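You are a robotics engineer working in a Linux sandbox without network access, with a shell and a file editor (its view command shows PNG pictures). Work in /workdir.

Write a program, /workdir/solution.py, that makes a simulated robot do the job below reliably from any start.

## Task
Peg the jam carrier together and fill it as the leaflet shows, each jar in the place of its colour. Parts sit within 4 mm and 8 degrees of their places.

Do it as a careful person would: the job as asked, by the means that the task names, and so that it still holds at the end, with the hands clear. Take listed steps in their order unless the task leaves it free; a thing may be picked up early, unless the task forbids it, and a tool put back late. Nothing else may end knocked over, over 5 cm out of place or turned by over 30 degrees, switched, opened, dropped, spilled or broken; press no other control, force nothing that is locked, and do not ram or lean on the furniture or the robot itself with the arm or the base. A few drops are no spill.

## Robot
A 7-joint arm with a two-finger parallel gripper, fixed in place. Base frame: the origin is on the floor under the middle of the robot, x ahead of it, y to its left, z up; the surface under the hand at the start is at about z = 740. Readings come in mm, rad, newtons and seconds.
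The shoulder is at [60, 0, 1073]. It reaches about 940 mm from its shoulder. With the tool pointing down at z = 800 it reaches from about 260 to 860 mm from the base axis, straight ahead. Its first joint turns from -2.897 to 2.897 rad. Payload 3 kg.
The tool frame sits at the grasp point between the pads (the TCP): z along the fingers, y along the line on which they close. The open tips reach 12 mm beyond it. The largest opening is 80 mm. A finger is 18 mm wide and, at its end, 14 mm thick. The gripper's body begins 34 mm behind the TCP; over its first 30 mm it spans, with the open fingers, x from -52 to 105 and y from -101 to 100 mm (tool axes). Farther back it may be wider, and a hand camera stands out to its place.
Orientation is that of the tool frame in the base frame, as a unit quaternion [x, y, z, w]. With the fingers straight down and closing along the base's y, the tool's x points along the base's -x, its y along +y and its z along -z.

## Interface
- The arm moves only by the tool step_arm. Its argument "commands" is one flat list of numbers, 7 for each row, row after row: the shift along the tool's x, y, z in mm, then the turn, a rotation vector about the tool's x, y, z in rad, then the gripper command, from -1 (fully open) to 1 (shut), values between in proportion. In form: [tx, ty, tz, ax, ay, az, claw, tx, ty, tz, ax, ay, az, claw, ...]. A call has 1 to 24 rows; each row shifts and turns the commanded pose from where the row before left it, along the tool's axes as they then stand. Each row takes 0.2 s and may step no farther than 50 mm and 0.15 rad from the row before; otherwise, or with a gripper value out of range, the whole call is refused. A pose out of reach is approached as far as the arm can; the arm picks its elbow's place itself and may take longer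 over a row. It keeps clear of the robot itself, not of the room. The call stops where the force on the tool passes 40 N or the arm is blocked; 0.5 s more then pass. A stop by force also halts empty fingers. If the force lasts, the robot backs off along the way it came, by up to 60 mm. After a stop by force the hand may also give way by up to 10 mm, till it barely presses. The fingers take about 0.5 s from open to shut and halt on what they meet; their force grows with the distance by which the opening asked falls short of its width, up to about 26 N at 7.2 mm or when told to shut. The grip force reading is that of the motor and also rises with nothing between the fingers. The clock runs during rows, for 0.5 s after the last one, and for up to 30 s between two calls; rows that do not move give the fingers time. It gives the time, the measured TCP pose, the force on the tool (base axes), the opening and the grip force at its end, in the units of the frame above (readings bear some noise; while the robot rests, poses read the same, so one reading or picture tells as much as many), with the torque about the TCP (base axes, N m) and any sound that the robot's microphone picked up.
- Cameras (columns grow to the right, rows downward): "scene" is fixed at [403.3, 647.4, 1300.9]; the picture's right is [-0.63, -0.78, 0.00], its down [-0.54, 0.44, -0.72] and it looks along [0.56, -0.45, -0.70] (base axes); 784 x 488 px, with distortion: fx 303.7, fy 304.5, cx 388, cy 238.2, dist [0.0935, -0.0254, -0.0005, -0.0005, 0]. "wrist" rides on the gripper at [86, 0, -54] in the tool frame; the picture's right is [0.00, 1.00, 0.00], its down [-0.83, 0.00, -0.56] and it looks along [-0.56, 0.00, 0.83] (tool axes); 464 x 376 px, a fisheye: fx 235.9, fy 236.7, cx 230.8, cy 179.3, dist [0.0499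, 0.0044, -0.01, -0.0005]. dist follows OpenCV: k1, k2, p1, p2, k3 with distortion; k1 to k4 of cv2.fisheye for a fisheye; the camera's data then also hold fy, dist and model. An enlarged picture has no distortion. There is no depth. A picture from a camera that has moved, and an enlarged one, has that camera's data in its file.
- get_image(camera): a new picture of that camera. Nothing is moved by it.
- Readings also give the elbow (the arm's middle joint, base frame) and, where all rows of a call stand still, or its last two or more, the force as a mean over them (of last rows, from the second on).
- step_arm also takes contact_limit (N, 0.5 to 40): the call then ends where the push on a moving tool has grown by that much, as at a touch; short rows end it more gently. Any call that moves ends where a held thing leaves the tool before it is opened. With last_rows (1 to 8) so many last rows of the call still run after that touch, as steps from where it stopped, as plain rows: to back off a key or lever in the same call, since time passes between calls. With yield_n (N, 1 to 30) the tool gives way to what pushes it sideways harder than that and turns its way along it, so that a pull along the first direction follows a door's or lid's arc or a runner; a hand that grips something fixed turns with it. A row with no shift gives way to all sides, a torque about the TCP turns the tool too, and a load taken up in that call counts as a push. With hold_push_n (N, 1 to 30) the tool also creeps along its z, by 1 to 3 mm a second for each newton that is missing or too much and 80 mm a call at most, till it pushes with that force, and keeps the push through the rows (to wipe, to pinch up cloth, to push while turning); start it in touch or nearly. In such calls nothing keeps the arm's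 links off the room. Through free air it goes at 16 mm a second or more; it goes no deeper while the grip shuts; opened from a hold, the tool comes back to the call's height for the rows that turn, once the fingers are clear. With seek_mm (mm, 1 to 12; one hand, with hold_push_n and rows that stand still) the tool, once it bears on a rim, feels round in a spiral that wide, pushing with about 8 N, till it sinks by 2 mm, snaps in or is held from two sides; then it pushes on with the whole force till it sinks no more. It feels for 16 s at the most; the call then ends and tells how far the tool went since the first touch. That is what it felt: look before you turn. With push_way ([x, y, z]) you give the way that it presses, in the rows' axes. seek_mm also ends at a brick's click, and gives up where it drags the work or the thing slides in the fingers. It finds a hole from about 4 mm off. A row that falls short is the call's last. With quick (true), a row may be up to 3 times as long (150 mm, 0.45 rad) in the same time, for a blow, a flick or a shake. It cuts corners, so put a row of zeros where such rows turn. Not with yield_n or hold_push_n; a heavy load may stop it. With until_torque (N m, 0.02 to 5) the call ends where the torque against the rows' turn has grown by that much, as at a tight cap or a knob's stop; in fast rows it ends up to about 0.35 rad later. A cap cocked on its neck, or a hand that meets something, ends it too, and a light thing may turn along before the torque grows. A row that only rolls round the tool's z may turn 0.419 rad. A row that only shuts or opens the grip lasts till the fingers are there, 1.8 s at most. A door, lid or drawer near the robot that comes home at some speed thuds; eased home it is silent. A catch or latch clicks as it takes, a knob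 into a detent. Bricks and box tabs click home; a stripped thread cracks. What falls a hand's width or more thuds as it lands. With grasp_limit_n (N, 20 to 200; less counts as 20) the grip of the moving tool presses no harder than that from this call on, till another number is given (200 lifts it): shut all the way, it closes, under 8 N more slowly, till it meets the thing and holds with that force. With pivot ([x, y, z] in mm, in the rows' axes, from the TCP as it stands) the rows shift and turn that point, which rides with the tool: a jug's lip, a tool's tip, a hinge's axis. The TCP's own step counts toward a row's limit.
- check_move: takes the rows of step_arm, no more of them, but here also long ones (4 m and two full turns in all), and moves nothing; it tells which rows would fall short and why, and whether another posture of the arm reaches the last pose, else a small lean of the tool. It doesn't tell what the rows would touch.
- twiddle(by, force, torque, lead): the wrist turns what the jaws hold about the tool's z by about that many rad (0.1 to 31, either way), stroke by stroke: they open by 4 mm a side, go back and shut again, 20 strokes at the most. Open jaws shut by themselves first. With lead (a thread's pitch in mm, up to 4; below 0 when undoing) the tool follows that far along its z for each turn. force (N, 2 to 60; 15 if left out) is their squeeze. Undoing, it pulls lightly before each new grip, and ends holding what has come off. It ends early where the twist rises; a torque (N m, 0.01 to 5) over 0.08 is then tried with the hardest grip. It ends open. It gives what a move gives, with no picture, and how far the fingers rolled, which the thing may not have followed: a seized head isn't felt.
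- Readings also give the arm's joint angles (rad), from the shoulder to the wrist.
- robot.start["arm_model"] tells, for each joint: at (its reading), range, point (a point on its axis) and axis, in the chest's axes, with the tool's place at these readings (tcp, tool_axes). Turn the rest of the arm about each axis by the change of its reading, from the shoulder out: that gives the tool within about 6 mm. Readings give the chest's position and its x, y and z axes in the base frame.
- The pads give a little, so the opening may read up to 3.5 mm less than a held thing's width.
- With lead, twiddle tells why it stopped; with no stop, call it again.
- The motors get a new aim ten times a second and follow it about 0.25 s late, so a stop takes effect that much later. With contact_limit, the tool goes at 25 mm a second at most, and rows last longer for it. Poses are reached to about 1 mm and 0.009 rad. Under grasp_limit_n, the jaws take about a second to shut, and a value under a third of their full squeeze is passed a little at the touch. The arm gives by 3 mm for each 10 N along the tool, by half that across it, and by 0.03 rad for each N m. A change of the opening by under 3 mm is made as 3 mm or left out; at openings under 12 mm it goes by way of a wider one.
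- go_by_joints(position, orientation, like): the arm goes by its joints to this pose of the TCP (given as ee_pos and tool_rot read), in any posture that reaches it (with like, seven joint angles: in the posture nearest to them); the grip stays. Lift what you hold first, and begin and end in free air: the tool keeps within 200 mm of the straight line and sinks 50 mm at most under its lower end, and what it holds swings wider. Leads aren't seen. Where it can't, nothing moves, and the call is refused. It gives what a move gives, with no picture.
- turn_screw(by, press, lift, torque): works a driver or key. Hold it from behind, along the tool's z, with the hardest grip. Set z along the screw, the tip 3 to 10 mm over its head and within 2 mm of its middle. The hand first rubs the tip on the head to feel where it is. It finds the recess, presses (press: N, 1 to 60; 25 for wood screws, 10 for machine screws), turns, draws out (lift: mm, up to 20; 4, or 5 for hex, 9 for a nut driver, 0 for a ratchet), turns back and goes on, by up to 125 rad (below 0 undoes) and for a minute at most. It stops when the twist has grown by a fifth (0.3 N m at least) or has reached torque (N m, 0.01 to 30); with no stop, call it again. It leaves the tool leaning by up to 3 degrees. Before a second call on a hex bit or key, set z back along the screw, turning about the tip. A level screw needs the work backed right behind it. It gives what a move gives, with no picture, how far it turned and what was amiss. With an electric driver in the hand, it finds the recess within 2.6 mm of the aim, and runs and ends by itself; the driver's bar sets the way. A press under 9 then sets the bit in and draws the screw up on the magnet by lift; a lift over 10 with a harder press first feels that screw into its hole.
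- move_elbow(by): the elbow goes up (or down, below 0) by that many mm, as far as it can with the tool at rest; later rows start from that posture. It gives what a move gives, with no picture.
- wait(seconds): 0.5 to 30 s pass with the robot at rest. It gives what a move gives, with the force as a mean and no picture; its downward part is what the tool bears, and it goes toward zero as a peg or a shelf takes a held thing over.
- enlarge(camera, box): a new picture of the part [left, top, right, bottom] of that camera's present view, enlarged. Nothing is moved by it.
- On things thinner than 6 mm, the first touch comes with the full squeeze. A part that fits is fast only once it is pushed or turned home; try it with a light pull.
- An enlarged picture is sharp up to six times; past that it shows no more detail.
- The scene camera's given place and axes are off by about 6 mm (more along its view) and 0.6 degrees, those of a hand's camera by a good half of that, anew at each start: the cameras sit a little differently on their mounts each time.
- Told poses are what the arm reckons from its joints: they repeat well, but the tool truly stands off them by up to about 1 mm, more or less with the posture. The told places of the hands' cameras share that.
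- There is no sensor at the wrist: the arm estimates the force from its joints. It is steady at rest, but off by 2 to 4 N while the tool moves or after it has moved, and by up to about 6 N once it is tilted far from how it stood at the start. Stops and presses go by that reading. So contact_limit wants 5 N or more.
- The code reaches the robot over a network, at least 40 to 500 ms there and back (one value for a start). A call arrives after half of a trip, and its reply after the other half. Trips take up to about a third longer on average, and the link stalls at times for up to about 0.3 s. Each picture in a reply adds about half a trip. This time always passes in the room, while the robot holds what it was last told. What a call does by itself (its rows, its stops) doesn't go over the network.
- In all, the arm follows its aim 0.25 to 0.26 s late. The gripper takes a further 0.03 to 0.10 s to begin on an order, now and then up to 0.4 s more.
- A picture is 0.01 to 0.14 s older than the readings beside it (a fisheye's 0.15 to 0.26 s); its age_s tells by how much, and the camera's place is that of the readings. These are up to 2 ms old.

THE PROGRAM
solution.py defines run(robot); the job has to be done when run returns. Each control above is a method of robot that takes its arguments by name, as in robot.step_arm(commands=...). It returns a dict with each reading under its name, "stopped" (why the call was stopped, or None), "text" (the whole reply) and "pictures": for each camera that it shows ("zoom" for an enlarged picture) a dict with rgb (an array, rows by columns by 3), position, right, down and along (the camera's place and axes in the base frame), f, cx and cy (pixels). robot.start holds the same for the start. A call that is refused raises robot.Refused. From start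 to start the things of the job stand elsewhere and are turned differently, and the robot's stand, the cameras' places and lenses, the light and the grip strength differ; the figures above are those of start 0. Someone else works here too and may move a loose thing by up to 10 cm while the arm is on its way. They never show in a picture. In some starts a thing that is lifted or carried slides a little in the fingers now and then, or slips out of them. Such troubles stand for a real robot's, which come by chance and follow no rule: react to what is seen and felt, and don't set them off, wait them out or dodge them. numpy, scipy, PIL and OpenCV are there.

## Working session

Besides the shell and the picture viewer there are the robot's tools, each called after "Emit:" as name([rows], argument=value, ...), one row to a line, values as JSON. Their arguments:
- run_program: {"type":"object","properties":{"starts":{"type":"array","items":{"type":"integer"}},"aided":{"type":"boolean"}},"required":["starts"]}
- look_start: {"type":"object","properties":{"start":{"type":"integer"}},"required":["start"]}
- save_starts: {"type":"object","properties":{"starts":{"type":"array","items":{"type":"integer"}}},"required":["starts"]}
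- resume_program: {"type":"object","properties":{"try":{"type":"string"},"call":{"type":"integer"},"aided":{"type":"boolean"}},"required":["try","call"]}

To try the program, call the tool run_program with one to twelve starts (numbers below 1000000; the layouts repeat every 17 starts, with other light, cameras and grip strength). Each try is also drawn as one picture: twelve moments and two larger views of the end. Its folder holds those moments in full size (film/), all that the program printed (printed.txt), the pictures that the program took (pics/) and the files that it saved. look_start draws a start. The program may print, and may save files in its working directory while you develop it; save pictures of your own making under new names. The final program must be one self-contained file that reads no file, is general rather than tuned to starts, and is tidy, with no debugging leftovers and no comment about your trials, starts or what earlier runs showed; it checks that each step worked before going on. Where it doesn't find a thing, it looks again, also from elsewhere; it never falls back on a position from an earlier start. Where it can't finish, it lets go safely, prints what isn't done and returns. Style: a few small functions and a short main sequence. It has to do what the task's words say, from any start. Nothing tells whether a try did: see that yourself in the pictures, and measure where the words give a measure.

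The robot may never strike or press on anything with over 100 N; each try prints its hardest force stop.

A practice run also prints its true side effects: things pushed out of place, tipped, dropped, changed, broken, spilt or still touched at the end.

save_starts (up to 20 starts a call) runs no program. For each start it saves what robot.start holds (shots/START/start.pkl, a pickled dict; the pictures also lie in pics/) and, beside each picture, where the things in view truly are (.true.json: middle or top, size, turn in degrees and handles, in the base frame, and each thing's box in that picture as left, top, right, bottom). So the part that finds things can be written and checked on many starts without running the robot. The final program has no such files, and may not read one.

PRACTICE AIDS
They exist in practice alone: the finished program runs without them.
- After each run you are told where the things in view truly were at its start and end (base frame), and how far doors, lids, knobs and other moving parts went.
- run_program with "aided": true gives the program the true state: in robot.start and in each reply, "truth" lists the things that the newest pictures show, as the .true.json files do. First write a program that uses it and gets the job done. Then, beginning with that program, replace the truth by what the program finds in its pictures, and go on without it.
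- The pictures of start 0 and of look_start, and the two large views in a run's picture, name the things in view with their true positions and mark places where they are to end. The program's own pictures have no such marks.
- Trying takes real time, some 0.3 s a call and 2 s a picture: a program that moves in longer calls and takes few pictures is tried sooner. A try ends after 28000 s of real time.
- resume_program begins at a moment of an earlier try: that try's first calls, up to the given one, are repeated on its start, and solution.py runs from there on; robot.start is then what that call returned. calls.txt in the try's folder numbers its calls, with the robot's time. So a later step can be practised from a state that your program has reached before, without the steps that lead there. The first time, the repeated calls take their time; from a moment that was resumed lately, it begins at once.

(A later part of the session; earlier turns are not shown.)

Emit:
run_program(starts=[0,3,7,10,12,13,14,15], aided=true)

```text
start 0: the program ran to its end; ended at 3420 s after 1960 calls; force stops 0; side effects: jc peg1 on the floor; picture: runs/026_start0/film.png
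truly, at the start (base frame, mm): carrier trough middle [583.0, 99.0, 770.0], turned -91.0 degrees; end board middle [522.0, 511.0, 826.0], turned -93.0 degrees; short divider middle [517.0, 426.0, 763.0], turned -93.0 degrees; end board middle [519.0, 469.0, 826.0], turned -93.0 degrees; short divider middle [515.0, 386.0, 763.0], turned -93.0 degrees; long divider middle [512.0, 346.0, 763.0], turned -3.0 degrees; handle bar middle [468.0, -191.0, 746.0], turned -91.0 degrees; peg middle [455.0, 286.0, 766.0], turned 53.0 degrees; peg middle [568.0, 594.0, 766.0], turned 44.0 degrees; peg middle [516.0, 276.0, 766.0], turned -154.0 degrees; peg middle [814.0, 412.0, 766.0], turned 160.0 degrees; peg middle [673.0, 276.0, 766.0], turned 144.0 degrees; peg middle [707.0, 306.0, 766.0], turned 98.0 degrees; strawberry jam jar middle [413.0, 83.0, 773.0], turned -170.0 degrees; strawberry jam jar middle [737.0, -209.0, 773.0], turned -100.0 degrees; peach jam jar middle [574.0, -199.0, 773.0], turned -63.0 degrees
truly, at the end (base frame, mm): carrier trough middle [611.0, 102.0, 770.0], turned -80.0 degrees; end board middle [593.0, 208.0, 821.0], turned -80.0 degrees; short divider middle [618.0, 68.0, 782.0], turned 100.0 degrees; end board middle [630.0, -6.0, 821.0], turned 100.0 degrees; short divider middle [554.0, 355.0, 783.0], turned 86.0 degrees; long divider middle [512.0, 352.0, 763.0], turned -4.0 degrees; handle bar middle [612.0, 102.0, 877.0], turned -80.0 degrees; peg middle [589.0, -27.0, 769.0], turned -80.0 degrees; peg middle [592.0, 222.0, 889.0], turned -80.0 degrees; peg middle [845.0, 401.0, 747.0], turned -20.0 degrees; peg middle [634.0, -45.0, 747.0], turned 111.0 degrees; strawberry jam jar middle [633.0, 176.0, 797.0], turned 174.0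 degrees; strawberry jam jar middle [566.0, 166.0, 797.0], turned -153.0 degrees; peach jam jar middle [645.0, 109.0, 797.0], turned -23.0 degrees; peach jam jar middle [577.0, 97.0, 797.0], turned -22.0 degrees; grape jam jar middle [658.0, 39.0, 797.0], turned -112.0 degrees
2 DEV DROP; trying again
3 the arm stopped: stopped in row 3: the held thing left the tool; the commanded pose is now the measured one; trying again
3 DEV DROP; trying again
5 DEV DROP; trying again
5 I find no way to shift the peg; trying again
5 I find no way to shift the peg; trying again
5 I find no way to shift the peg; trying again
5 GAVE UP: I find no way to shift the peg
6 DEV DROP; trying again
6 I cannot get at the peg; trying again
6 the peg has slid in the fingers; trying again
6 the arm stopped: the held thing left the tool; the commanded pose is now the measured one; trying again
6 GAVE UP: I cannot find the peg
7 DEV DROP; trying again
7 I find no way to shift the short divider; trying again
7 I find no way to shift the short divider; trying again
7 I find no way to shift the short divider; trying again
7 GAVE UP: I find no way to shift the short divider
9 I find no way to shift the long divider; trying again
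9 I find no way to shift the long divider; trying again
9 I find no way to shift the long divider; trying again
9 I find no way to shift the long divider; trying again
9 GAVE UP: I find no way to shift the long divider
10 DEV DROP; trying again
11 the arm stopped: stopped in row 3: the held thing left the tool; the commanded pose is now the measured one; trying again
13 DEV DROP; trying again
15 DEV DROP; trying again
16 DEV DROP; trying again
17 the arm stopped: stopped in row 1: the held thing left the tool; the commanded pose is now the measured one; trying again
17 DEV DROP; trying again
17 the arm stopped: the held thing left the tool; the commanded pose is now the measured one; trying again
17 I find no way to shift the peg; trying again
17 GAVE UP: I find no way to shift the peg
18 the peg did not come down; trying again
18 the arm stopped: the held thing left the tool; the commanded pose is now the measured one; trying again
18 The carrier is pegged together and filled.
18 END real 7504 calls 1960

start 3: the program ran to its end; ended at 12843 s after 5433 calls; force stops 0; side effects: none; picture: runs/026_start3/film.png
truly, at the start (base frame, mm): carrier trough middle [306.0, 590.0, 770.0], turned -102.0 degrees; end board middle [-60.0, 482.0, 826.0], turned 1.0 degrees; short divider middle [26.0, 484.0, 763.0], turned 1.0 degrees; end board middle [-18.0, 483.0, 826.0], turned 1.0 degrees; short divider middle [66.0, 485.0, 763.0], turned 1.0 degrees; long divider middle [106.0, 485.0, 763.0], turned 91.0 degrees; handle bar middle [375.0, 382.0, 746.0], turned 172.0 degrees; peg middle [-38.0, 655.0, 766.0], turned 26.0 degrees; peg middle [25.0, 775.0, 766.0], turned -1.0 degrees; peg middle [163.0, 524.0, 766.0], turned 101.0 degrees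; peg middle [-95.0, 672.0, 766.0], turned 22.0 degrees; peg middle [130.0, 749.0, 766.0], turned -152.0 degrees; peg middle [167.0, 615.0, 766.0], turned 43.0 degrees; strawberry jam jar middle [669.0, 608.0, 773.0], turned 52.0 degrees; strawberry jam jar middle [456.0, 481.0, 773.0], turned -178.0 degrees; peach jam jar middle [624.0, 515.0, 773.0], turned -77.0 degrees
truly, at the end (base frame, mm): carrier trough middle [221.0, 622.0, 779.0], turned -29.0 degrees; end board middle [-199.0, 486.0, 746.0], turned 2.0 degrees; short divider middle [26.0, 484.0, 763.0], turned 1.0 degrees; end board middle [348.0, 556.0, 826.0], turned 155.0 degrees; short divider middle [66.0, 484.0, 763.0], turned 1.0 degrees; long divider middle [104.0, 485.0, 763.0], turned 91.0 degrees; handle bar middle [375.0, 382.0, 746.0], turned 172.0 degrees; peg middle [-38.0, 655.0, 766.0], turned 26.0 degrees; peg middle [25.0, 775.0, 766.0], turned -1.0 degrees; peg middle [163.0, 524.0, 766.0], turned 101.0 degrees; peg middle [-95.0, 672.0, 766.0], turned 22.0 degrees; peg middle [108.0, 789.0, 747.0], turned -152.0 degrees; strawberry jam jar middle [669.0, 608.0, 773.0], turned 52.0 degrees; strawberry jam jar middle [-174.0, 551.0, 773.0], turned -130.0 degrees; peach jam jar middle [624.0, 515.0, 773.0], turned -77.0 degrees; peach jam jar middle [717.0, 400.0, 773.0], turned -106.0 degrees
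ot find the trough
8 I cannot find the trough; trying again
8 I cannot find the trough; trying again
8 I cannot find the trough; trying again
8 I cannot find the trough; trying again
8 GAVE UP: I cannot find the trough
9 I cannot find the trough; trying again
9 I cannot find the trough; trying again
9 I cannot find the trough; trying again
9 I cannot find the trough; trying again
9 GAVE UP: I cannot find the trough
10 I cannot find the trough; trying again
10 I cannot find the trough; trying again
10 I cannot find the trough; trying again
10 I cannot find the trough; trying again
10 GAVE UP: I cannot find the trough
11 I cannot find the trough; trying again
11 I cannot find the trough; trying again
11 I cannot find the trough; trying again
11 I cannot find the trough; trying again
11 GAVE UP: I cannot find the trough
12 I cannot find the trough; trying again
12 I cannot find the trough; trying again
12 I cannot find the trough; trying again
12 I cannot find the trough; trying again
12 GAVE UP: I cannot find the trough
13 I cannot find the trough; trying again
13 I cannot find the trough; trying again
13 I cannot find the trough; trying again
13 I cannot find the trough; trying again
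13 GAVE UP: I cannot find the trough
14 I cannot find the trough; trying again
14 I cannot find the trough; trying again
14 I cannot find the trough; trying again
14 I cannot find the trough; trying again
14 GAVE UP: I cannot find the trough
15 I cannot find the trough; trying again
15 I cannot find the trough; trying again
15 I cannot find the trough; trying again
15 I cannot find the trough; trying again
15 GAVE UP: I cannot find the trough
16 I cannot find the trough; trying again
16 I cannot find the trough; trying again
16 I cannot find the trough; trying again
16 I cannot find the trough; trying again
16 GAVE UP: I cannot find the trough
17 I cannot find the trough; trying again
17 I cannot find the trough; trying again
17 I cannot find the trough; trying again
17 I cannot find the trough; trying again
17 GAVE UP: I cannot find the trough
18 I cannot find the trough; trying again
18 I cannot find the trough; trying again
18 I cannot find the trough; trying again
18 I cannot find the trough; trying again
18 GAVE UP: I cannot find the trough
18 I cannot see the finished carrier. Not done: end board, peg, peg, peg, peg, short divider, short divider, long divider, red jar, red jar, purple jar, purple jar, orange jar, orange jar, handle, peg, peg.
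18 END real 20799 calls 5433

start 7: the program ran to its end; ended at 9805 s after 3867 calls; force stops 0; side effects: none; picture: runs/026_start7/film.png
truly, at the start (base frame, mm): carrier trough middle [443.0, 377.0, 770.0], turned -44.0 degrees; end board middle [130.0, 624.0, 826.0], turned -47.0 degrees; short divider middle [189.0, 561.0, 763.0], turned -47.0 degrees; end board middle [159.0, 593.0, 826.0], turned -47.0 degrees; short divider middle [217.0, 532.0, 763.0], turned -47.0 degrees; long divider middle [244.0, 503.0, 763.0], turned 43.0 degrees; handle bar middle [536.0, 449.0, 746.0], turned -45.0 degrees; peg middle [245.0, 751.0, 766.0], turned 25.0 degrees; peg middle [100.0, 681.0, 766.0], turned -112.0 degrees; peg middle [442.0, 607.0, 766.0], turned -65.0 degrees; peg middle [534.0, 573.0, 766.0], turned -88.0 degrees; peg middle [550.0, 499.0, 766.0], turned -148.0 degrees; peg middle [383.0, 830.0, 766.0], turned -145.0 degrees; strawberry jam jar middle [766.0, 326.0, 773.0], turned 169.0 degrees; strawberry jam jar middle [674.0, -44.0, 773.0], turned -119.0 degrees; peach jam jar middle [724.0, 101.0, 773.0], turned 56.0 degrees
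truly, at the end (base frame, mm): carrier trough middle [609.0, 394.0, 770.0], turned -134.0 degrees; end board middle [686.0, 472.0, 821.0], turned -134.0 degrees; short divider middle [585.0, 368.0, 782.0], turned -135.0 degrees; end board middle [530.0, 314.0, 821.0], turned 46.0 degrees; short divider middle [633.0, 419.0, 782.0], turned 46.0 degrees; long divider middle [608.0, 393.0, 782.0], turned -133.0 degrees; handle bar middle [58.0, 727.0, 746.0], turned -157.0 degrees; peg middle [663.0, 513.0, 769.0], turned 46.0 degrees; peg middle [100.0, 681.0, 766.0], turned -112.0 degrees; peg middle [727.0, 450.0, 769.0], turned -134.0 degrees; peg middle [555.0, 274.0, 770.0], turned -134.0 degrees; peg middle [491.0, 337.0, 770.0], turned 46.0 degrees; peg middle [383.0, 830.0, 766.0], turned -145.0 degrees; strawberry jam jar middle [684.0, 418.0, 797.0], turned 146.0 degrees; strawberry jam jar middle [632.0, 469.0, 797.0], turned 80.0 degrees; peach jam jar middle [724.0, 101.0, 773.0], turned 56.0 degrees
0 DEV DROP; trying again
1 DEV DROP; trying again
2 DEV DROP; trying again
3 DEV DROP; trying again
3 the arm stopped: stopped in row 2: the held thing left the tool; the commanded pose is now the measured one; trying again
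3 DEV DROP; trying again
5 DEV DROP; trying again
6 DEV DROP; trying again
7 DEV DROP; trying again
8 DEV DROP; trying again
9 DEV DROP; trying again
9 the long divider has slid in the fingers; trying again
9 the long divider did not go in; trying again
10 the fingers missed the jar; trying again
10 the fingers missed the jar; trying again
10 DEV DROP; trying again
13 the carrier is not where it was; trying again
13 I cannot make out the trough; trying again
13 I cannot make out the trough; trying again
13 I cannot make out the trough; trying again
13 GAVE UP: I cannot make out the trough
14 I cannot find the trough; trying again
14 I cannot find the trough; trying again
14 I cannot make out the trough; trying again
14 I cannot make out the trough; trying again
14 GAVE UP: I cannot make out the trough
15 I cannot find the trough; trying again
15 I cannot make out the trough; trying again
15 I cannot find the trough; trying again
15 I cannot find the trough; trying again
15 GAVE UP: I cannot find the trough
16 I cannot make out the trough; trying again
16 I cannot make out the trough; trying again
16 I cannot make out the trough; trying again
16 I cannot find the trough; trying again
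16 GAVE UP: I cannot make out the trough
17 I cannot find the trough; trying again
17 I cannot make out the trough; trying again
17 I cannot make out the trough; trying again
17 I cannot make out the trough; trying again
17 GAVE UP: I cannot make out the trough
18 I cannot make out the trough; trying again
18 I cannot make out the trough; trying again
18 I cannot make out the trough; trying again
18 I cannot make out the trough; trying again
18 GAVE UP: I cannot make out the trough
18 I cannot see the finished carrier. Not done: purple jar, orange jar, orange jar, handle, peg, peg.
18 END real 17631 calls 3867

start 10: the program ran to its end; ended at 2491 s after 1239 calls; force stops 0; side effects: none; picture: runs/026_start10/film.png
truly, at the start (base frame, mm): carrier trough middle [466.0, 389.0, 770.0], turned -32.0 degrees; end board middle [59.0, 580.0, 826.0], turned -43.0 degrees; short divider middle [122.0, 522.0, 763.0], turned -43.0 degrees; end board middle [90.0, 551.0, 826.0], turned -43.0 degrees; short divider middle [152.0, 495.0, 763.0], turned -43.0 degrees; long divider middle [181.0, 467.0, 763.0], turned 47.0 degrees; handle bar middle [309.0, 241.0, 746.0], turned -35.0 degrees; peg middle [151.0, 723.0, 766.0], turned 87.0 degrees; peg middle [104.0, 706.0, 766.0], turned 134.0 degrees; peg middle [367.0, 573.0, 766.0], turned 59.0 degrees; peg middle [389.0, 654.0, 766.0], turned -163.0 degrees; peg middle [332.0, 322.0, 766.0], turned -74.0 degrees; peg middle [291.0, 478.0, 766.0], turned 57.0 degrees; strawberry jam jar middle [574.0, 133.0, 773.0], turned 42.0 degrees; strawberry jam jar middle [695.0, 301.0, 773.0], turned 157.0 degrees; peach jam jar middle [843.0, 226.0, 773.0], turned -178.0 degrees
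truly, at the end (base frame, mm): carrier trough middle [461.0, 392.0, 770.0], turned -33.0 degrees; end board middle [370.0, 451.0, 821.0], turned -33.0 degrees; short divider middle [490.0, 374.0, 782.0], turned -33.0 degrees; end board middle [552.0, 334.0, 821.0], turned 147.0 degrees; short divider middle [431.0, 411.0, 782.0], turned 147.0 degrees; long divider middle [460.0, 393.0, 782.0], turned -33.0 degrees; handle bar middle [462.0, 392.0, 878.0], turned -33.0 degrees; peg middle [565.0, 325.0, 889.0], turned -34.0 degrees; peg middle [359.0, 459.0, 889.0], turned 147.0 degrees; peg middle [-63.0, 635.0, 747.0], turned -53.0 degrees; peg middle [325.0, 500.0, 747.0], turned 177.0 degrees; peg middle [539.0, 288.0, 769.0], turned -33.0 degrees; peg middle [333.0, 421.0, 769.0], turned 147.0 degrees; strawberry jam jar middle [384.0, 401.0, 797.0], turned -62.0 degrees; strawberry jam jar middle [421.0, 459.0, 797.0], turned 49.0 degrees; peach jam jar middle [441.0, 362.0, 797.0], turned -48.0 degrees
1 DEV DROP; trying again
2 DEV DROP; trying again
3 DEV DROP; trying again
4 DEV DROP; trying again
4 the peg has slid in the fingers; trying again
4 there is no room to put the peg down; trying again
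4 there is no room to put the peg down; trying again
4 GAVE UP: there is no room to put the peg down
5 DEV DROP; trying again
5 I find no way to shift the peg; trying again
5 I find no way to shift the peg; trying again
5 I find no way to shift the peg; trying again
5 GAVE UP: I find no way to shift the peg
6 DEV DROP; trying again
8 DEV DROP; trying again
9 DEV DROP; trying again
10 the jar is not where it was; trying again
11 DEV DROP; trying again
14 DEV DROP; trying again
14 I find no way to shift the jar; trying again
14 I find no way to shift the jar; trying again
14 I find no way to shift the jar; trying again
14 GAVE UP: I find no way to shift the jar
18 the peg has slid in the fingers; trying again
18 The carrier is pegged together and filled.
18 END real 3836 calls 1238

start 12: the program ran to its end; ended at 9163 s after 3860 calls; force stops 0; side effects: none; picture: runs/026_start12/film.png
truly, at the start (base frame, mm): carrier trough middle [343.0, 377.0, 770.0], turned -43.0 degrees; end board middle [14.0, 671.0, 826.0], turned -47.0 degrees; short divider middle [72.0, 608.0, 763.0], turned -47.0 degrees; end board middle [42.0, 640.0, 826.0], turned -47.0 degrees; short divider middle [99.0, 578.0, 763.0], turned -47.0 degrees; long divider middle [126.0, 549.0, 763.0], turned 43.0 degrees; handle bar middle [232.0, 279.0, 746.0], turned -54.0 degrees; peg middle [217.0, 849.0, 766.0], turned -35.0 degrees; peg middle [175.0, 792.0, 766.0], turned 68.0 degrees; peg middle [429.0, 574.0, 766.0], turned 114.0 degrees; peg middle [45.0, 795.0, 766.0], turned 84.0 degrees; peg middle [9.0, 737.0, 766.0], turned 140.0 degrees; peg middle [363.0, 612.0, 766.0], turned 112.0 degrees; strawberry jam jar middle [591.0, 377.0, 773.0], turned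 169.0 degrees; strawberry jam jar middle [444.0, 106.0, 773.0], turned -78.0 degrees; peach jam jar middle [676.0, 68.0, 773.0], turned 120.0 degrees
truly, at the end (base frame, mm): carrier trough middle [532.0, 110.0, 770.0], turned -37.0 degrees; end board middle [444.0, 177.0, 821.0], turned -35.0 degrees; short divider middle [64.0, 616.0, 762.0], turned -47.0 degrees; end board middle [620.0, 45.0, 821.0], turned 143.0 degrees; short divider middle [114.0, 649.0, 780.0], turned -47.0 degrees; long divider middle [534.0, 114.0, 782.0], turned -37.0 degrees; handle bar middle [232.0, 279.0, 746.0], turned -54.0 degrees; peg middle [217.0, 849.0, 766.0], turned -35.0 degrees; peg middle [175.0, 792.0, 766.0], turned 68.0 degrees; peg middle [407.0, 148.0, 769.0], turned -35.0 degrees; peg middle [30.0, 710.0, 763.0], turned -176.0 degrees; peg middle [658.0, 72.0, 769.0], turned 143.0 degrees; strawberry jam jar middle [500.0, 182.0, 797.0], turned 105.0 degrees; strawberry jam jar middle [625.0, 411.0, 773.0], turned -123.0 degrees; peach jam jar middle [708.0, 101.0, 773.0], turned 116.0 degrees; peach jam jar middle [739.0, 173.0, 773.0], turned 53.0 degrees
the peg; trying again
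5 I cannot find the peg; trying again
5 I cannot find the peg; trying again
5 GAVE UP: I cannot find the peg
7 DEV DROP; trying again
7 I find no way to shift the short divider; trying again
7 I find no way to shift the short divider; trying again
7 I find no way to shift the short divider; trying again
7 GAVE UP: I find no way to shift the short divider
8 the fingers missed the short divider; trying again
8 the fingers missed the short divider; trying again
8 I find no way to shift the short divider; trying again
8 I find no way to shift the short divider; trying again
8 GAVE UP: I find no way to shift the short divider
10 DEV DROP; trying again
11 DEV DROP; trying again
11 the carrier is not where it was; trying again
11 the jar did not come down; trying again
11 the jar did not come down; trying again
11 GAVE UP: I cannot find the trough
12 I cannot find the trough; trying again
12 I cannot find the trough; trying again
12 I cannot find the trough; trying again
12 I cannot find the trough; trying again
12 GAVE UP: I cannot find the trough
13 I cannot find the trough; trying again
13 I cannot find the trough; trying again
13 I cannot find the trough; trying again
13 I cannot find the trough; trying again
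13 GAVE UP: I cannot find the trough
14 I cannot find the trough; trying again
14 I cannot find the trough; trying again
14 I cannot find the trough; trying again
14 I cannot find the trough; trying again
14 GAVE UP: I cannot find the trough
15 I cannot find the trough; trying again
15 I cannot find the trough; trying again
15 I cannot find the trough; trying again
15 I cannot find the trough; trying again
15 GAVE UP: I cannot find the trough
16 I cannot find the trough; trying again
16 I cannot find the trough; trying again
16 I cannot find the trough; trying again
16 I cannot find the trough; trying again
16 GAVE UP: I cannot find the trough
17 I cannot find the trough; trying again
17 I cannot find the trough; trying again
17 I cannot find the trough; trying again
17 I cannot find the trough; trying again
17 GAVE UP: I cannot find the trough
18 I cannot find the trough; trying again
18 I cannot find the trough; trying again
18 I cannot find the trough; trying again
18 I cannot find the trough; trying again
18 GAVE UP: I cannot find the trough
18 I cannot see the finished carrier. Not done: short divider, long divider, red jar, red jar, purple jar, purple jar, orange jar, orange jar, handle, peg, peg.
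18 END real 16149 calls 3860

start 13: the program ran to its end; ended at 11011 s after 4829 calls; force stops 1, the hardest at 40 N; side effects: jc rack tipped; jc rack on the floor; jc cross0 on the floor; jc peg1 on the floor; jc peg4 on the floor; picture: runs/026_start13/film.png
truly, at the start (base frame, mm): carrier trough middle [677.0, -53.0, 770.0], turned 15.0 degrees; end board middle [558.0, 305.0, 826.0], turned -86.0 degrees; short divider middle [565.0, 220.0, 763.0], turned -86.0 degrees; end board middle [561.0, 263.0, 826.0], turned -86.0 degrees; short divider middle [567.0, 180.0, 763.0], turned -86.0 degrees; long divider middle [570.0, 140.0, 763.0], turned 4.0 degrees; handle bar middle [475.0, -61.0, 746.0], turned -92.0 degrees; peg middle [628.0, 388.0, 766.0], turned 9.0 degrees; peg middle [564.0, 364.0, 766.0], turned 143.0 degrees; peg middle [705.0, 104.0, 766.0], turned 173.0 degrees; peg middle [817.0, 109.0, 766.0], turned -101.0 degrees; peg middle [687.0, 361.0, 766.0], turned -39.0 degrees; peg middle [770.0, 296.0, 766.0], turned -67.0 degrees; strawberry jam jar middle [519.0, -324.0, 773.0], turned -21.0 degrees; strawberry jam jar middle [696.0, -572.0, 773.0], turned 55.0 degrees; peach jam jar middle [675.0, -372.0, 773.0], turned 60.0 degrees
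truly, at the end (base frame, mm): carrier trough middle [543.0, 306.0, 770.0], turned 118.0 degrees; end board middle [492.0, 401.0, 821.0], turned -62.0 degrees; short divider middle [-83.0, 362.0, 3.0], turned -69.0 degrees; end board middle [594.0, 209.0, 821.0], turned 118.0 degrees; short divider middle [528.0, 337.0, 782.0], turned -62.0 degrees; long divider middle [539.0, 304.0, 782.0], turned -71.0 degrees; handle bar middle [475.0, -61.0, 746.0], turned -92.0 degrees; peg middle [676.0, 543.0, 747.0], turned 27.0 degrees; peg middle [81.0, 847.0, 7.0], turned 151.0 degrees; peg middle [560.0, 176.0, 769.0], turned -62.0 degrees; peg middle [640.0, 218.0, 769.0], turned 118.0 degrees; strawberry jam jar middle [544.0, 390.0, 797.0], turned -51.0 degrees; strawberry jam jar middle [479.0, 354.0, 797.0], turned 160.0 degrees; peach jam jar middle [675.0, -372.0, 773.0], turned 60.0 degrees; peach jam jar middle [569.0, -544.0, 773.0], turned -179.0 degrees; grape jam jar middle [542.0, -375.0, 773.0], turned 44.0 degrees
1 DEV DROP; trying again
2 DEV DROP; trying again
4 DEV DROP; trying again
6 DEV DROP; trying again
6 the arm stopped: the held thing left the tool; the commanded pose is now the measured one; trying again
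6 I cannot find the peg; trying again
6 I cannot find the peg; trying again
6 GAVE UP: I cannot find the peg
8 DEV DROP; trying again
8 I cannot find the short divider; trying again
8 I cannot find the short divider; trying again
8 I find no way to shift the short divider; trying again
8 GAVE UP: I find no way to shift the short divider
9 DEV DROP; trying again
10 DEV DROP; trying again
12 DEV DROP; trying again
13 the carrier is not where it was; trying again
13 the arm stopped: stopped in row 4: the force on the tool passed its limit at 40 N (the readings are from after the stop); the commanded pose is now the measured one; trying again
13 the jar did not come down; trying again
13 the jar has slid in the fingers; trying again
13 GAVE UP: I cannot find the trough
14 I cannot find the trough; trying again
14 I cannot find the trough; trying again
14 I cannot find the trough; trying again
14 I cannot find the trough; trying again
14 GAVE UP: I cannot find the trough
15 I cannot find the trough; trying again
15 I cannot find the trough; trying again
15 I cannot find the trough; trying again
15 I cannot find the trough; trying again
15 GAVE UP: I cannot find the trough
16 I cannot find the trough; trying again
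16 I cannot find the trough; trying again
16 I cannot find the trough; trying again
16 I cannot find the trough; trying again
16 GAVE UP: I cannot find the trough
17 I cannot find the trough; trying again
17 I cannot find the trough; trying again
17 I cannot find the trough; trying again
17 I cannot find the trough; trying again
17 GAVE UP: I cannot find the trough
18 I cannot find the trough; trying again
18 I cannot find the trough; trying again
18 I cannot find the trough; trying again
18 I cannot find the trough; trying again
18 GAVE UP: I cannot find the trough
18 I cannot see the finished carrier. Not done: red jar, purple jar, purple jar, orange jar, orange jar, handle, peg, peg.
18 END real 18884 calls 4829

start 14: the program ran to its end; ended at 7591 s after 3426 calls; force stops 1, the hardest at 61 N; side effects: jc end0 on the floor; jc jar1 on the floor; jc block was pushed out of place; jc end1 is still touched; jc handle is still touched; picture: runs/026_start14/film.png
truly, at the start (base frame, mm): carrier trough middle [485.0, 283.0, 770.0], turned -45.0 degrees; end board middle [182.0, 545.0, 826.0], turned -49.0 degrees; short divider middle [239.0, 480.0, 763.0], turned -49.0 degrees; end board middle [210.0, 513.0, 826.0], turned -49.0 degrees; short divider middle [265.0, 450.0, 763.0], turned -49.0 degrees; long divider middle [291.0, 420.0, 763.0], turned 41.0 degrees; handle bar middle [424.0, 176.0, 746.0], turned -47.0 degrees; peg middle [484.0, 661.0, 766.0], turned -62.0 degrees; peg middle [420.0, 691.0, 766.0], turned 11.0 degrees; peg middle [554.0, 498.0, 766.0], turned 121.0 degrees; peg middle [291.0, 287.0, 766.0], turned 138.0 degrees; peg middle [244.0, 674.0, 766.0], turned 38.0 degrees; peg middle [313.0, 667.0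, 766.0], turned 58.0 degrees; strawberry jam jar middle [569.0, 39.0, 773.0], turned 21.0 degrees; strawberry jam jar middle [729.0, 289.0, 773.0], turned 112.0 degrees; peach jam jar middle [691.0, 140.0, 773.0], turned -165.0 degrees
truly, at the end (base frame, mm): carrier trough middle [338.0, 259.0, 977.0], turned 8.0 degrees; short divider middle [369.0, 263.0, 996.0], turned 8.0 degrees; end board middle [440.0, 274.0, 1051.0], turned -172.0 degrees; short divider middle [301.0, 254.0, 981.0], turned -172.0 degrees; long divider middle [334.0, 259.0, 988.0], turned -174.0 degrees; handle bar middle [351.0, 253.0, 1108.0], turned 13.0 degrees; peg middle [844.0, 308.0, 747.0], turned 11.0 degrees; peg middle [442.0, 672.0, 747.0], turned -22.0 degrees; peg middle [452.0, 321.0, 1003.0], turned 8.0 degrees; peg middle [703.0, -47.0, 747.0], turned 19.0 degrees; peg middle [282.0, 718.0, 747.0], turned 38.0 degrees; peg middle [221.0, 194.0, 959.0], turned 7.0 degrees; strawberry jam jar middle [246.0, 218.0, 984.0], turned -74.0 degrees; peach jam jar middle [322.0, 292.0, 1002.0], turned -65.0 degrees; peach jam jar middle [332.0, 222.0, 1002.0], turned 43.0 degrees; grape jam jar middle [400.0, 230.0, 1017.0], turned -115.0 degrees
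1 DEV DROP; trying again
2 DEV DROP; trying again
2 I find no way to shift the end board; trying again
2 I find no way to shift the end board; trying again
2 I find no way to shift the end board; trying again
2 GAVE UP: I find no way to shift the end board
3 the arm stopped: stopped in row 3: the held thing left the tool; the commanded pose is now the measured one; trying again
3 I cannot find the peg; trying again
3 I cannot find the peg; trying again
3 I cannot find the peg; trying again
3 GAVE UP: DEV DROP
4 DEV DROP; trying again
5 DEV DROP; trying again
5 the arm stopped: stopped in row 1: the held thing left the tool; the commanded pose is now the measured one; trying again
5 I cannot get at the peg; trying again
5 I cannot get at the peg; trying again
5 GAVE UP: I cannot get at the peg
9 DEV DROP; trying again
9 the long divider has slid in the fingers; trying again
14 DEV DROP; trying again
16 the handle does not stay in its place; trying again
16 DEV DROP; trying again
16 I cannot see how the handle sits in the fingers; trying again
16 the arm stopped: the force on the tool passed its limit at 61 N (the readings are from after the stop); the commanded pose is now the measured one; trying again
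16 GAVE UP: I cannot find the handle
17 I cannot find the peg; trying again
17 I cannot find the peg; trying again
17 I cannot find the trough; trying again
17 I cannot find the trough; trying again
17 GAVE UP: I cannot find the trough
18 I cannot find the trough; trying again
18 I cannot find the trough; trying again
18 I cannot find the trough; trying again
18 I cannot find the trough; trying again
18 GAVE UP: I cannot find the trough
18 I cannot see the finished carrier. Not done: purple jar, orange jar, orange jar, handle, peg, peg.
18 END real 19531 calls 3426

start 15: the program ran to its end; ended at 1894 s after 1007 calls; force stops 0; side effects: none; picture: runs/026_start15/film.png
truly, at the start (base frame, mm): carrier trough middle [452.0, 305.0, 770.0], turned -48.0 degrees; end board middle [98.0, 552.0, 826.0], turned -38.0 degrees; short divider middle [166.0, 500.0, 763.0], turned -38.0 degrees; end board middle [131.0, 527.0, 826.0], turned -38.0 degrees; short divider middle [197.0, 475.0, 763.0], turned -38.0 degrees; long divider middle [229.0, 451.0, 763.0], turned 52.0 degrees; handle bar middle [480.0, 52.0, 746.0], turned -63.0 degrees; peg middle [517.0, 497.0, 766.0], turned -152.0 degrees; peg middle [223.0, 666.0, 766.0], turned 19.0 degrees; peg middle [239.0, 718.0, 766.0], turned 156.0 degrees; peg middle [467.0, 506.0, 766.0], turned -64.0 degrees; peg middle [558.0, 452.0, 766.0], turned 170.0 degrees; peg middle [579.0, 357.0, 766.0], turned -60.0 degrees; strawberry jam jar middle [640.0, -90.0, 773.0], turned -111.0 degrees; strawberry jam jar middle [890.0, 195.0, 773.0], turned -47.0 degrees; peach jam jar middle [743.0, 40.0, 773.0], turned 121.0 degrees
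truly, at the end (base frame, mm): carrier trough middle [458.0, 309.0, 770.0], turned -49.0 degrees; end board middle [387.0, 391.0, 821.0], turned -50.0 degrees; short divider middle [481.0, 282.0, 782.0], turned -49.0 degrees; end board middle [530.0, 226.0, 821.0], turned 131.0 degrees; short divider middle [435.0, 335.0, 782.0], turned 131.0 degrees; long divider middle [458.0, 308.0, 782.0], turned 131.0 degrees; handle bar middle [459.0, 308.0, 877.0], turned -49.0 degrees; peg middle [590.0, 407.0, 747.0], turned 129.0 degrees; peg middle [539.0, 215.0, 889.0], turned 130.0 degrees; peg middle [379.0, 401.0, 889.0], turned -49.0 degrees; peg middle [411.0, 431.0, 769.0], turned -50.0 degrees; peg middle [505.0, 186.0, 769.0], turned 131.0 degrees; strawberry jam jar middle [386.0, 340.0, 797.0], turned 169.0 degrees; strawberry jam jar middle [437.0, 385.0, 797.0], turned 96.0 degrees; peach jam jar middle [432.0, 286.0, 797.0], turned 138.0 degrees; peach jam jar middle [484.0, 332.0, 797.0], turned 98.0 degrees
1 DEV DROP; trying again
2 DEV DROP; trying again
6 DEV DROP; trying again
6 the peg has slid in the fingers; trying again
6 there is no room to put the peg down; trying again
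6 there is no room to put the peg down; trying again
6 GAVE UP: there is no room to put the peg down
7 DEV DROP; trying again
9 DEV DROP; trying again
10 DEV DROP; trying again
14 DEV DROP; trying again
17 DEV DROP; trying again
18 DEV DROP; trying again
18 The carrier is pegged together and filled.
18 END real 2898 calls 1007
```

```bash
cd /workdir
cd runs; for s in 15 10 0; do echo "--- $s"; grep -E "^(!!|DROP|PUSH|REVIEW|== STEP|  found| PUT|PICK)" 026_start$s/log.txt | awk '/^== STEP/{printf "\n%s %s: ", $3,$4; next} {printf "%s | ", $0}' | sed 's/; trying again//g; s/!! DEV DROP | //g; s/ cost [0-9.]*//g; s/ call [0-9]*//g; s/\.[0-9]\([] ]\)/\1/g; s/  */ /g' | grep -E "DROP|!!" | cut -c1-900; done
```

```text
--- 15
1 end: DROP end board lift 54 | found [130 526 745 0 0 -37] | PICK end board grip 0 at [130 526] | 
2 end: DROP end board lift 25 | found [97 552 745 0 0 -37] | PICK end board grip 0 at [98 553] | 
6 peg: DROP peg lift 33 | found [526 480 747 88 20 20] | PICK peg grip 30 at [539 456] | PUT at [596 436] | !! the peg has slid in the fingers | !! there is no room to put the peg down | !! there is no room to put the peg down | !! GAVE UP: there is no room to put the peg down | 
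7 short: DROP short divider lift 48 | found [195 475 744 1 -0 142] | PICK short divider grip 0 at [195 475] | 
9 long: DROP long divider lift 66 | found [228 450 745 -1 0 142] | PICK long divider grip 0 at [227 451] | 
10 jar: DROP jar lift 37 | found [890 196 740 0 -0 3] | PICK jar red grip 4 at [890 196] | 
14 jar: DROP jar lift 26 | found [699 268 740 -0 -0 45] | PICK jar orange grip 0 at [699 268] | 
17 peg: DROP peg lift 45 | found [222 667 740 -0 -0 -160] | PICK peg grip 1 at [223 667] | 
18 peg: DROP peg lift 62 | found [238 718 740 -0 -0 -24] | PICK peg grip 1 at [239 719] | !! The carrier is pegged together and filled. | !! END real 2898 calls 1007 | 
--- 10
1 end: DROP end board lift 69 | found [89 551 745 -0 0 137] | PICK end board grip 0 at [89 551] | 
2 end: PICK end board grip 0 at [60 580] | DROP end board swing 138 height 84 | found [126 567 756 0 0 -40] | PICK end board grip 0 at [126 567] | 
3 peg: DROP peg lift 47 | found [333 322 740 -0 0 -75] | PICK peg grip 2 at [333 322] | 
4 peg: PICK peg grip 2 at [368 572] | DROP peg swing 130 height 179 | found [447 577 747 3 89 -3] | PICK peg grip 30 at [474 575] | PUT at [-58 610] | !! the peg has slid in the fingers | !! there is no room to put the peg down | !! there is no room to put the peg down | !! GAVE UP: there is no room to put the peg down | 
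5 peg: PICK peg grip 13 at [292 478] | PUT at [252 356] | DROP peg lift 47 | found [-45 614 747 -95 47 95] | PUSH peg [-61 636] | !! I find no way to shift the peg | REVIEW | PUSH peg [-61 636] | !! I find no way to shift the peg | PUSH peg [-61 636] | !! I find no way to shift the peg | PUSH peg [-61 636] | !! GAVE UP: I find no way to shift the peg | 
6 peg: PICK peg grip 2 at [391 654] | DROP peg swing 140 height 180 | found [271 361 747 83 40 40] | PICK peg grip 30 at [293 345] | PUT at [487 157] | found [503 154 747 12 -120 -120] | PICK peg grip 21 at [498 178] | PUT at [726 -77] | PICK peg grip 23 at [743 -99] | PUT at [742 -98] | PICK peg grip 2 at [743 -99] | 
8 short: DROP short divider lift 44 | found [125 519 745 -5 2 136] | PICK short divider grip 0 at [124 520] | 
9 long: DROP long divider lift 51 | found [184 463 745 5 -2 136] | PICK long divider grip 0 at [185 463] | 
10 jar: PICK jar red grip 1 at [695 300] | !! the jar is not where it was | found [678 398 740 -0 -0 131] | PICK jar red grip 1 at [678 398] | 
11 jar: DROP jar lift 57 | found [584 131 740 0 -0 -79] | PICK jar red grip 4 at [584 131] | 
14 jar: PICK jar orange grip 0 at [640 231] | DROP jar swing 73 height 199 | found [618 292 767 -108 31 108] | PUSH jar [590 310] | !! I find no way to shift the jar | REVIEW | PUSH jar [590 309] | !! I find no way to shift the jar | PUSH jar [590 310] | !! I find no way to shift the jar | PUSH jar [590 310] | !! GAVE UP: I find no way to shift the jar | 
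18 peg: PICK peg grip 1 at [104 705] | !! the peg has slid in the fingers | PUT at [567 112] | PICK peg grip 1 at [566 111] | !! The carrier is pegged together and filled. | !! END real 3836 calls 1238 | 
--- 0
2 end: DROP end board lift 39 | found [522 511 745 0 0 86] | PICK end board grip 0 at [522 511] | 
3 peg: PICK peg grip 13 at [516 275] | !! the arm stopped: stopped in row 3: the held thing left the tool; the commanded pose is now the measured one | found [520 264 747 -47 80 47] | PICK peg grip 9 at [532 286] | PUT at [506 -426] | PICK jar purple grip 0 at [668 -339] | PUT at [777 -109] | DROP jar lift 51 | found [573 -198 740 -0 -0 -61] | REVIEW | PICK peg grip 2 at [455 285] | 
5 peg: DROP peg lift 26 | found [819 409 747 15 89 -15] | PUSH peg [844 400] | !! I find no way to shift the peg | REVIEW | PUSH peg [844 400] | !! I find no way to shift the peg | PUSH peg [844 400] | !! I find no way to shift the peg | PUSH peg [844 400] | !! GAVE UP: I find no way to shift the peg | 
6 peg: PICK peg grip 2 at [567 594] | DROP peg swing 80 height 180 | found [528 566 747 -39 83 39] | PICK peg grip 9 at [545 586] | PUT at [484 577] | PICK peg grip 7 at [462 592] | PUT at [484 577] | PICK peg grip 7 at [461 592] | PUT at [484 577] | PICK peg grip 7 at [461 592] | PUT at [484 577] | PICK peg grip 7 at [461 592] | PUT at [484 577] | PICK peg grip 7 at [461 593] | PUT at [484 577] | PICK peg grip 7 at [461 592] | PUT at [484 577] | PICK peg grip 7 at [462 592] | PUT at [484 577] | !! I cannot get at the peg | REVIEW | PICK peg grip 7 at [462 592] | PUT at [484 576] | PICK peg grip 7 at [461 592] | PUT at [484 576] | PICK peg grip 7 at [462 592] | PUT at [484 576] | !! the peg has slid in the fingers | PUT at [428 275] | PICK peg grip 2 at [427 274] | !! the arm stopped: the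 held thing left the tool; the commanded pose is now the measured one | !! GAVE UP: I cannot find the
7 short: PICK short divider grip 0 at [513 385] | DROP short divider swing 131 height 184 | found [467 352 743 -5 4 86] | PUSH short divider [467 354] | !! I find no way to shift the short divider | REVIEW | PUSH short divider [467 353] | !! I find no way to shift the short divider | PUSH short divider [467 353] | !! I find no way to shift the short divider | PUSH short divider [467 353] | !! GAVE UP: I find no way to shift the short divider | 
9 long: found [578 385 774 132 -26 -113] | PUSH long divider [560 388] | !! I find no way to shift the long divider | PUSH long divider [560 388] | !! I find no way to shift the long divider | REVIEW | PUSH long divider [560 387] | !! I find no way to shift the long divider | PUSH long divider [560 387] | !! I find no way to shift the long divider | PUSH long divider [560 387] | !! GAVE UP: I find no way to shift the long divider | 
10 jar: PICK jar red grip 1 at [412 83] | DROP jar swing 113 height 199 | found [476 96 740 -0 -0 -124] | PICK jar red grip 1 at [476 96] | 
11 jar: PICK jar red grip 4 at [736 -208] | !! the arm stopped: stopped in row 3: the held thing left the tool; the commanded pose is now the measured one | found [743 -208 740 -0 0 168] | PICK jar red grip 4 at [743 -207] | 
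13 jar: DROP jar lift 33 | found [778 -110 740 0 -0 -124] | PICK jar purple grip 5 at [777 -109] | 
15 jar: PICK jar orange grip 3 at [829 -399] | PUT at [576 -213] | PICK jar orange grip 0 at [576 -213] | DROP jar swing 132 height 199 | found [593 -109 740 0 -0 -130] | PICK jar orange grip 0 at [593 -109] | 
16 handle: DROP handle lift 26 | found [466 -190 740 0 0 88] | PICK handle grip 0 at [466 -189] | 
17 peg: PICK peg grip 1 at [604 -318] | !! the arm stopped: stopped in row 1: the held thing left the tool; the commanded pose is now the measured one | found [605 -333 747 45 81 -45] | PICK peg grip 11 at [618 -355] | DROP peg swing 154 height 79 | found [660 -244 751 92 -26 -24] | REVIEW | PICK peg grip 23 at [646 -265] | PUT at [505 -248] | found [509 -264 747 75 59 59] | PICK peg grip 23 at [534 -270] | PUT at [505 -248] | PICK peg grip 1 at [505 -248] | !! the arm stopped: the held thing left the tool; the commanded pose is now the measured one | found [643 -69 747 -83 58 83] | PUSH peg [634 -45] | !! I find no way to shift the peg | PUSH peg [634 -45] | !! GAVE UP: I find no way to shift the peg | 
18 peg: PICK peg grip 7 at [532 -424] | PUT at [450 -302] | !! the peg did not come down | found [445 -296 747 99 -43 99] | PICK peg grip 11 at [462 -315] | !! the arm stopped: the held thing left the tool; the commanded pose is now the measured one | found [538 -85 747 81 -46 -46] | REVIEW | PICK peg grip 23 at [516 -99] | PUT at [505 -178] | PICK peg grip 1 at [506 -177] | !! The carrier is pegged together and filled. | !! END real 7504 calls 1960 | 
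```

```bash
cd /workdir; ls dev; wc -l dev/p*.py dev/hooks.py dev/drop.py; ls runs | tail -30
```

```text
04:00 launching run 024 (aided, base flow)
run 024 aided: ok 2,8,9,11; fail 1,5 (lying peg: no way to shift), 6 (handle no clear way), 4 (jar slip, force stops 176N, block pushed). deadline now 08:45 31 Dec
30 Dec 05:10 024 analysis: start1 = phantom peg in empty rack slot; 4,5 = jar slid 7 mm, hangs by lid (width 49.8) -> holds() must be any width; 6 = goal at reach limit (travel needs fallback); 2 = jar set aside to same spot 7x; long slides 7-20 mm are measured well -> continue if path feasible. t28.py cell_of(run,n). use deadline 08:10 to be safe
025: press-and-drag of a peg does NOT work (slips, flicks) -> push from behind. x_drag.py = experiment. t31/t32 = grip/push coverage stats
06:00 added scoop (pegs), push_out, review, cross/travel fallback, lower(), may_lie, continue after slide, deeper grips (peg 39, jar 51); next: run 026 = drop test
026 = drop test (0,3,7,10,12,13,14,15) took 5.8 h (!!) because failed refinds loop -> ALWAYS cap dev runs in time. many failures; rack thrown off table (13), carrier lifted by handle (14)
base.py
build.sh
clean.py
core.py
data.py
dbg.py
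drop.py
dumps.py
e1.py
e2.py
e3.py
e4.py
e5.py
ed.py
env.sh
f1.pkl
f1.py
f2.py
hooks.py
m.py
old
p1_geom.py
p2_view.py
p3_arm.py
p4_cell.py
p5_find.py
p6_plan.py
p7_look.py
p8_main.py
pv.py
shapefit.py
surv0.pkl
surv1.pkl
surv10.pkl
surv11.pkl
surv12.pkl
surv13.pkl
surv14.pkl
surv15.pkl
surv16.pkl
surv2.pkl
surv3.pkl
surv4.pkl
surv5.pkl
surv6.pkl
surv7.pkl
surv8.pkl
surv9.pkl
t1.py
t10.py
t11.py
t12.py
t13.py
t14.py
t15.py
t16.py
t17.py
t18.py
t19.py
t2.py
t20.py
t21.py
t22.py
t23.py
t24.py
t25.py
t26.py
t27.py
t28.py
t29.py
t3.py
t30.py
t31.py
t32.py
t4.py
t5.py
t6.py
t7.py
t8.py
t9.py
util.py
x.py
x_drag.py
  360 dev/p1_geom.py
  207 dev/p2_view.py
  156 dev/p3_arm.py
  128 dev/p4_cell.py
   78 dev/p5_find.py
  159 dev/p6_plan.py
  317 dev/p7_look.py
  322 dev/p8_main.py
   13 dev/pv.py
  137 dev/hooks.py
   39 dev/drop.py
 1916 total
020_start3
020_start7
021_start0
021_start12
021_start15
021_start2
021_start3
021_start7
022_start3
023_start15
024_start1
024_start11
024_start2
024_start4
024_start5
024_start6
024_start8
024_start9
025_start10
025_start3
025_start7
026_start0
026_start10
026_start12
026_start13
026_start14
026_start15
026_start3
026_start7
tmp
```

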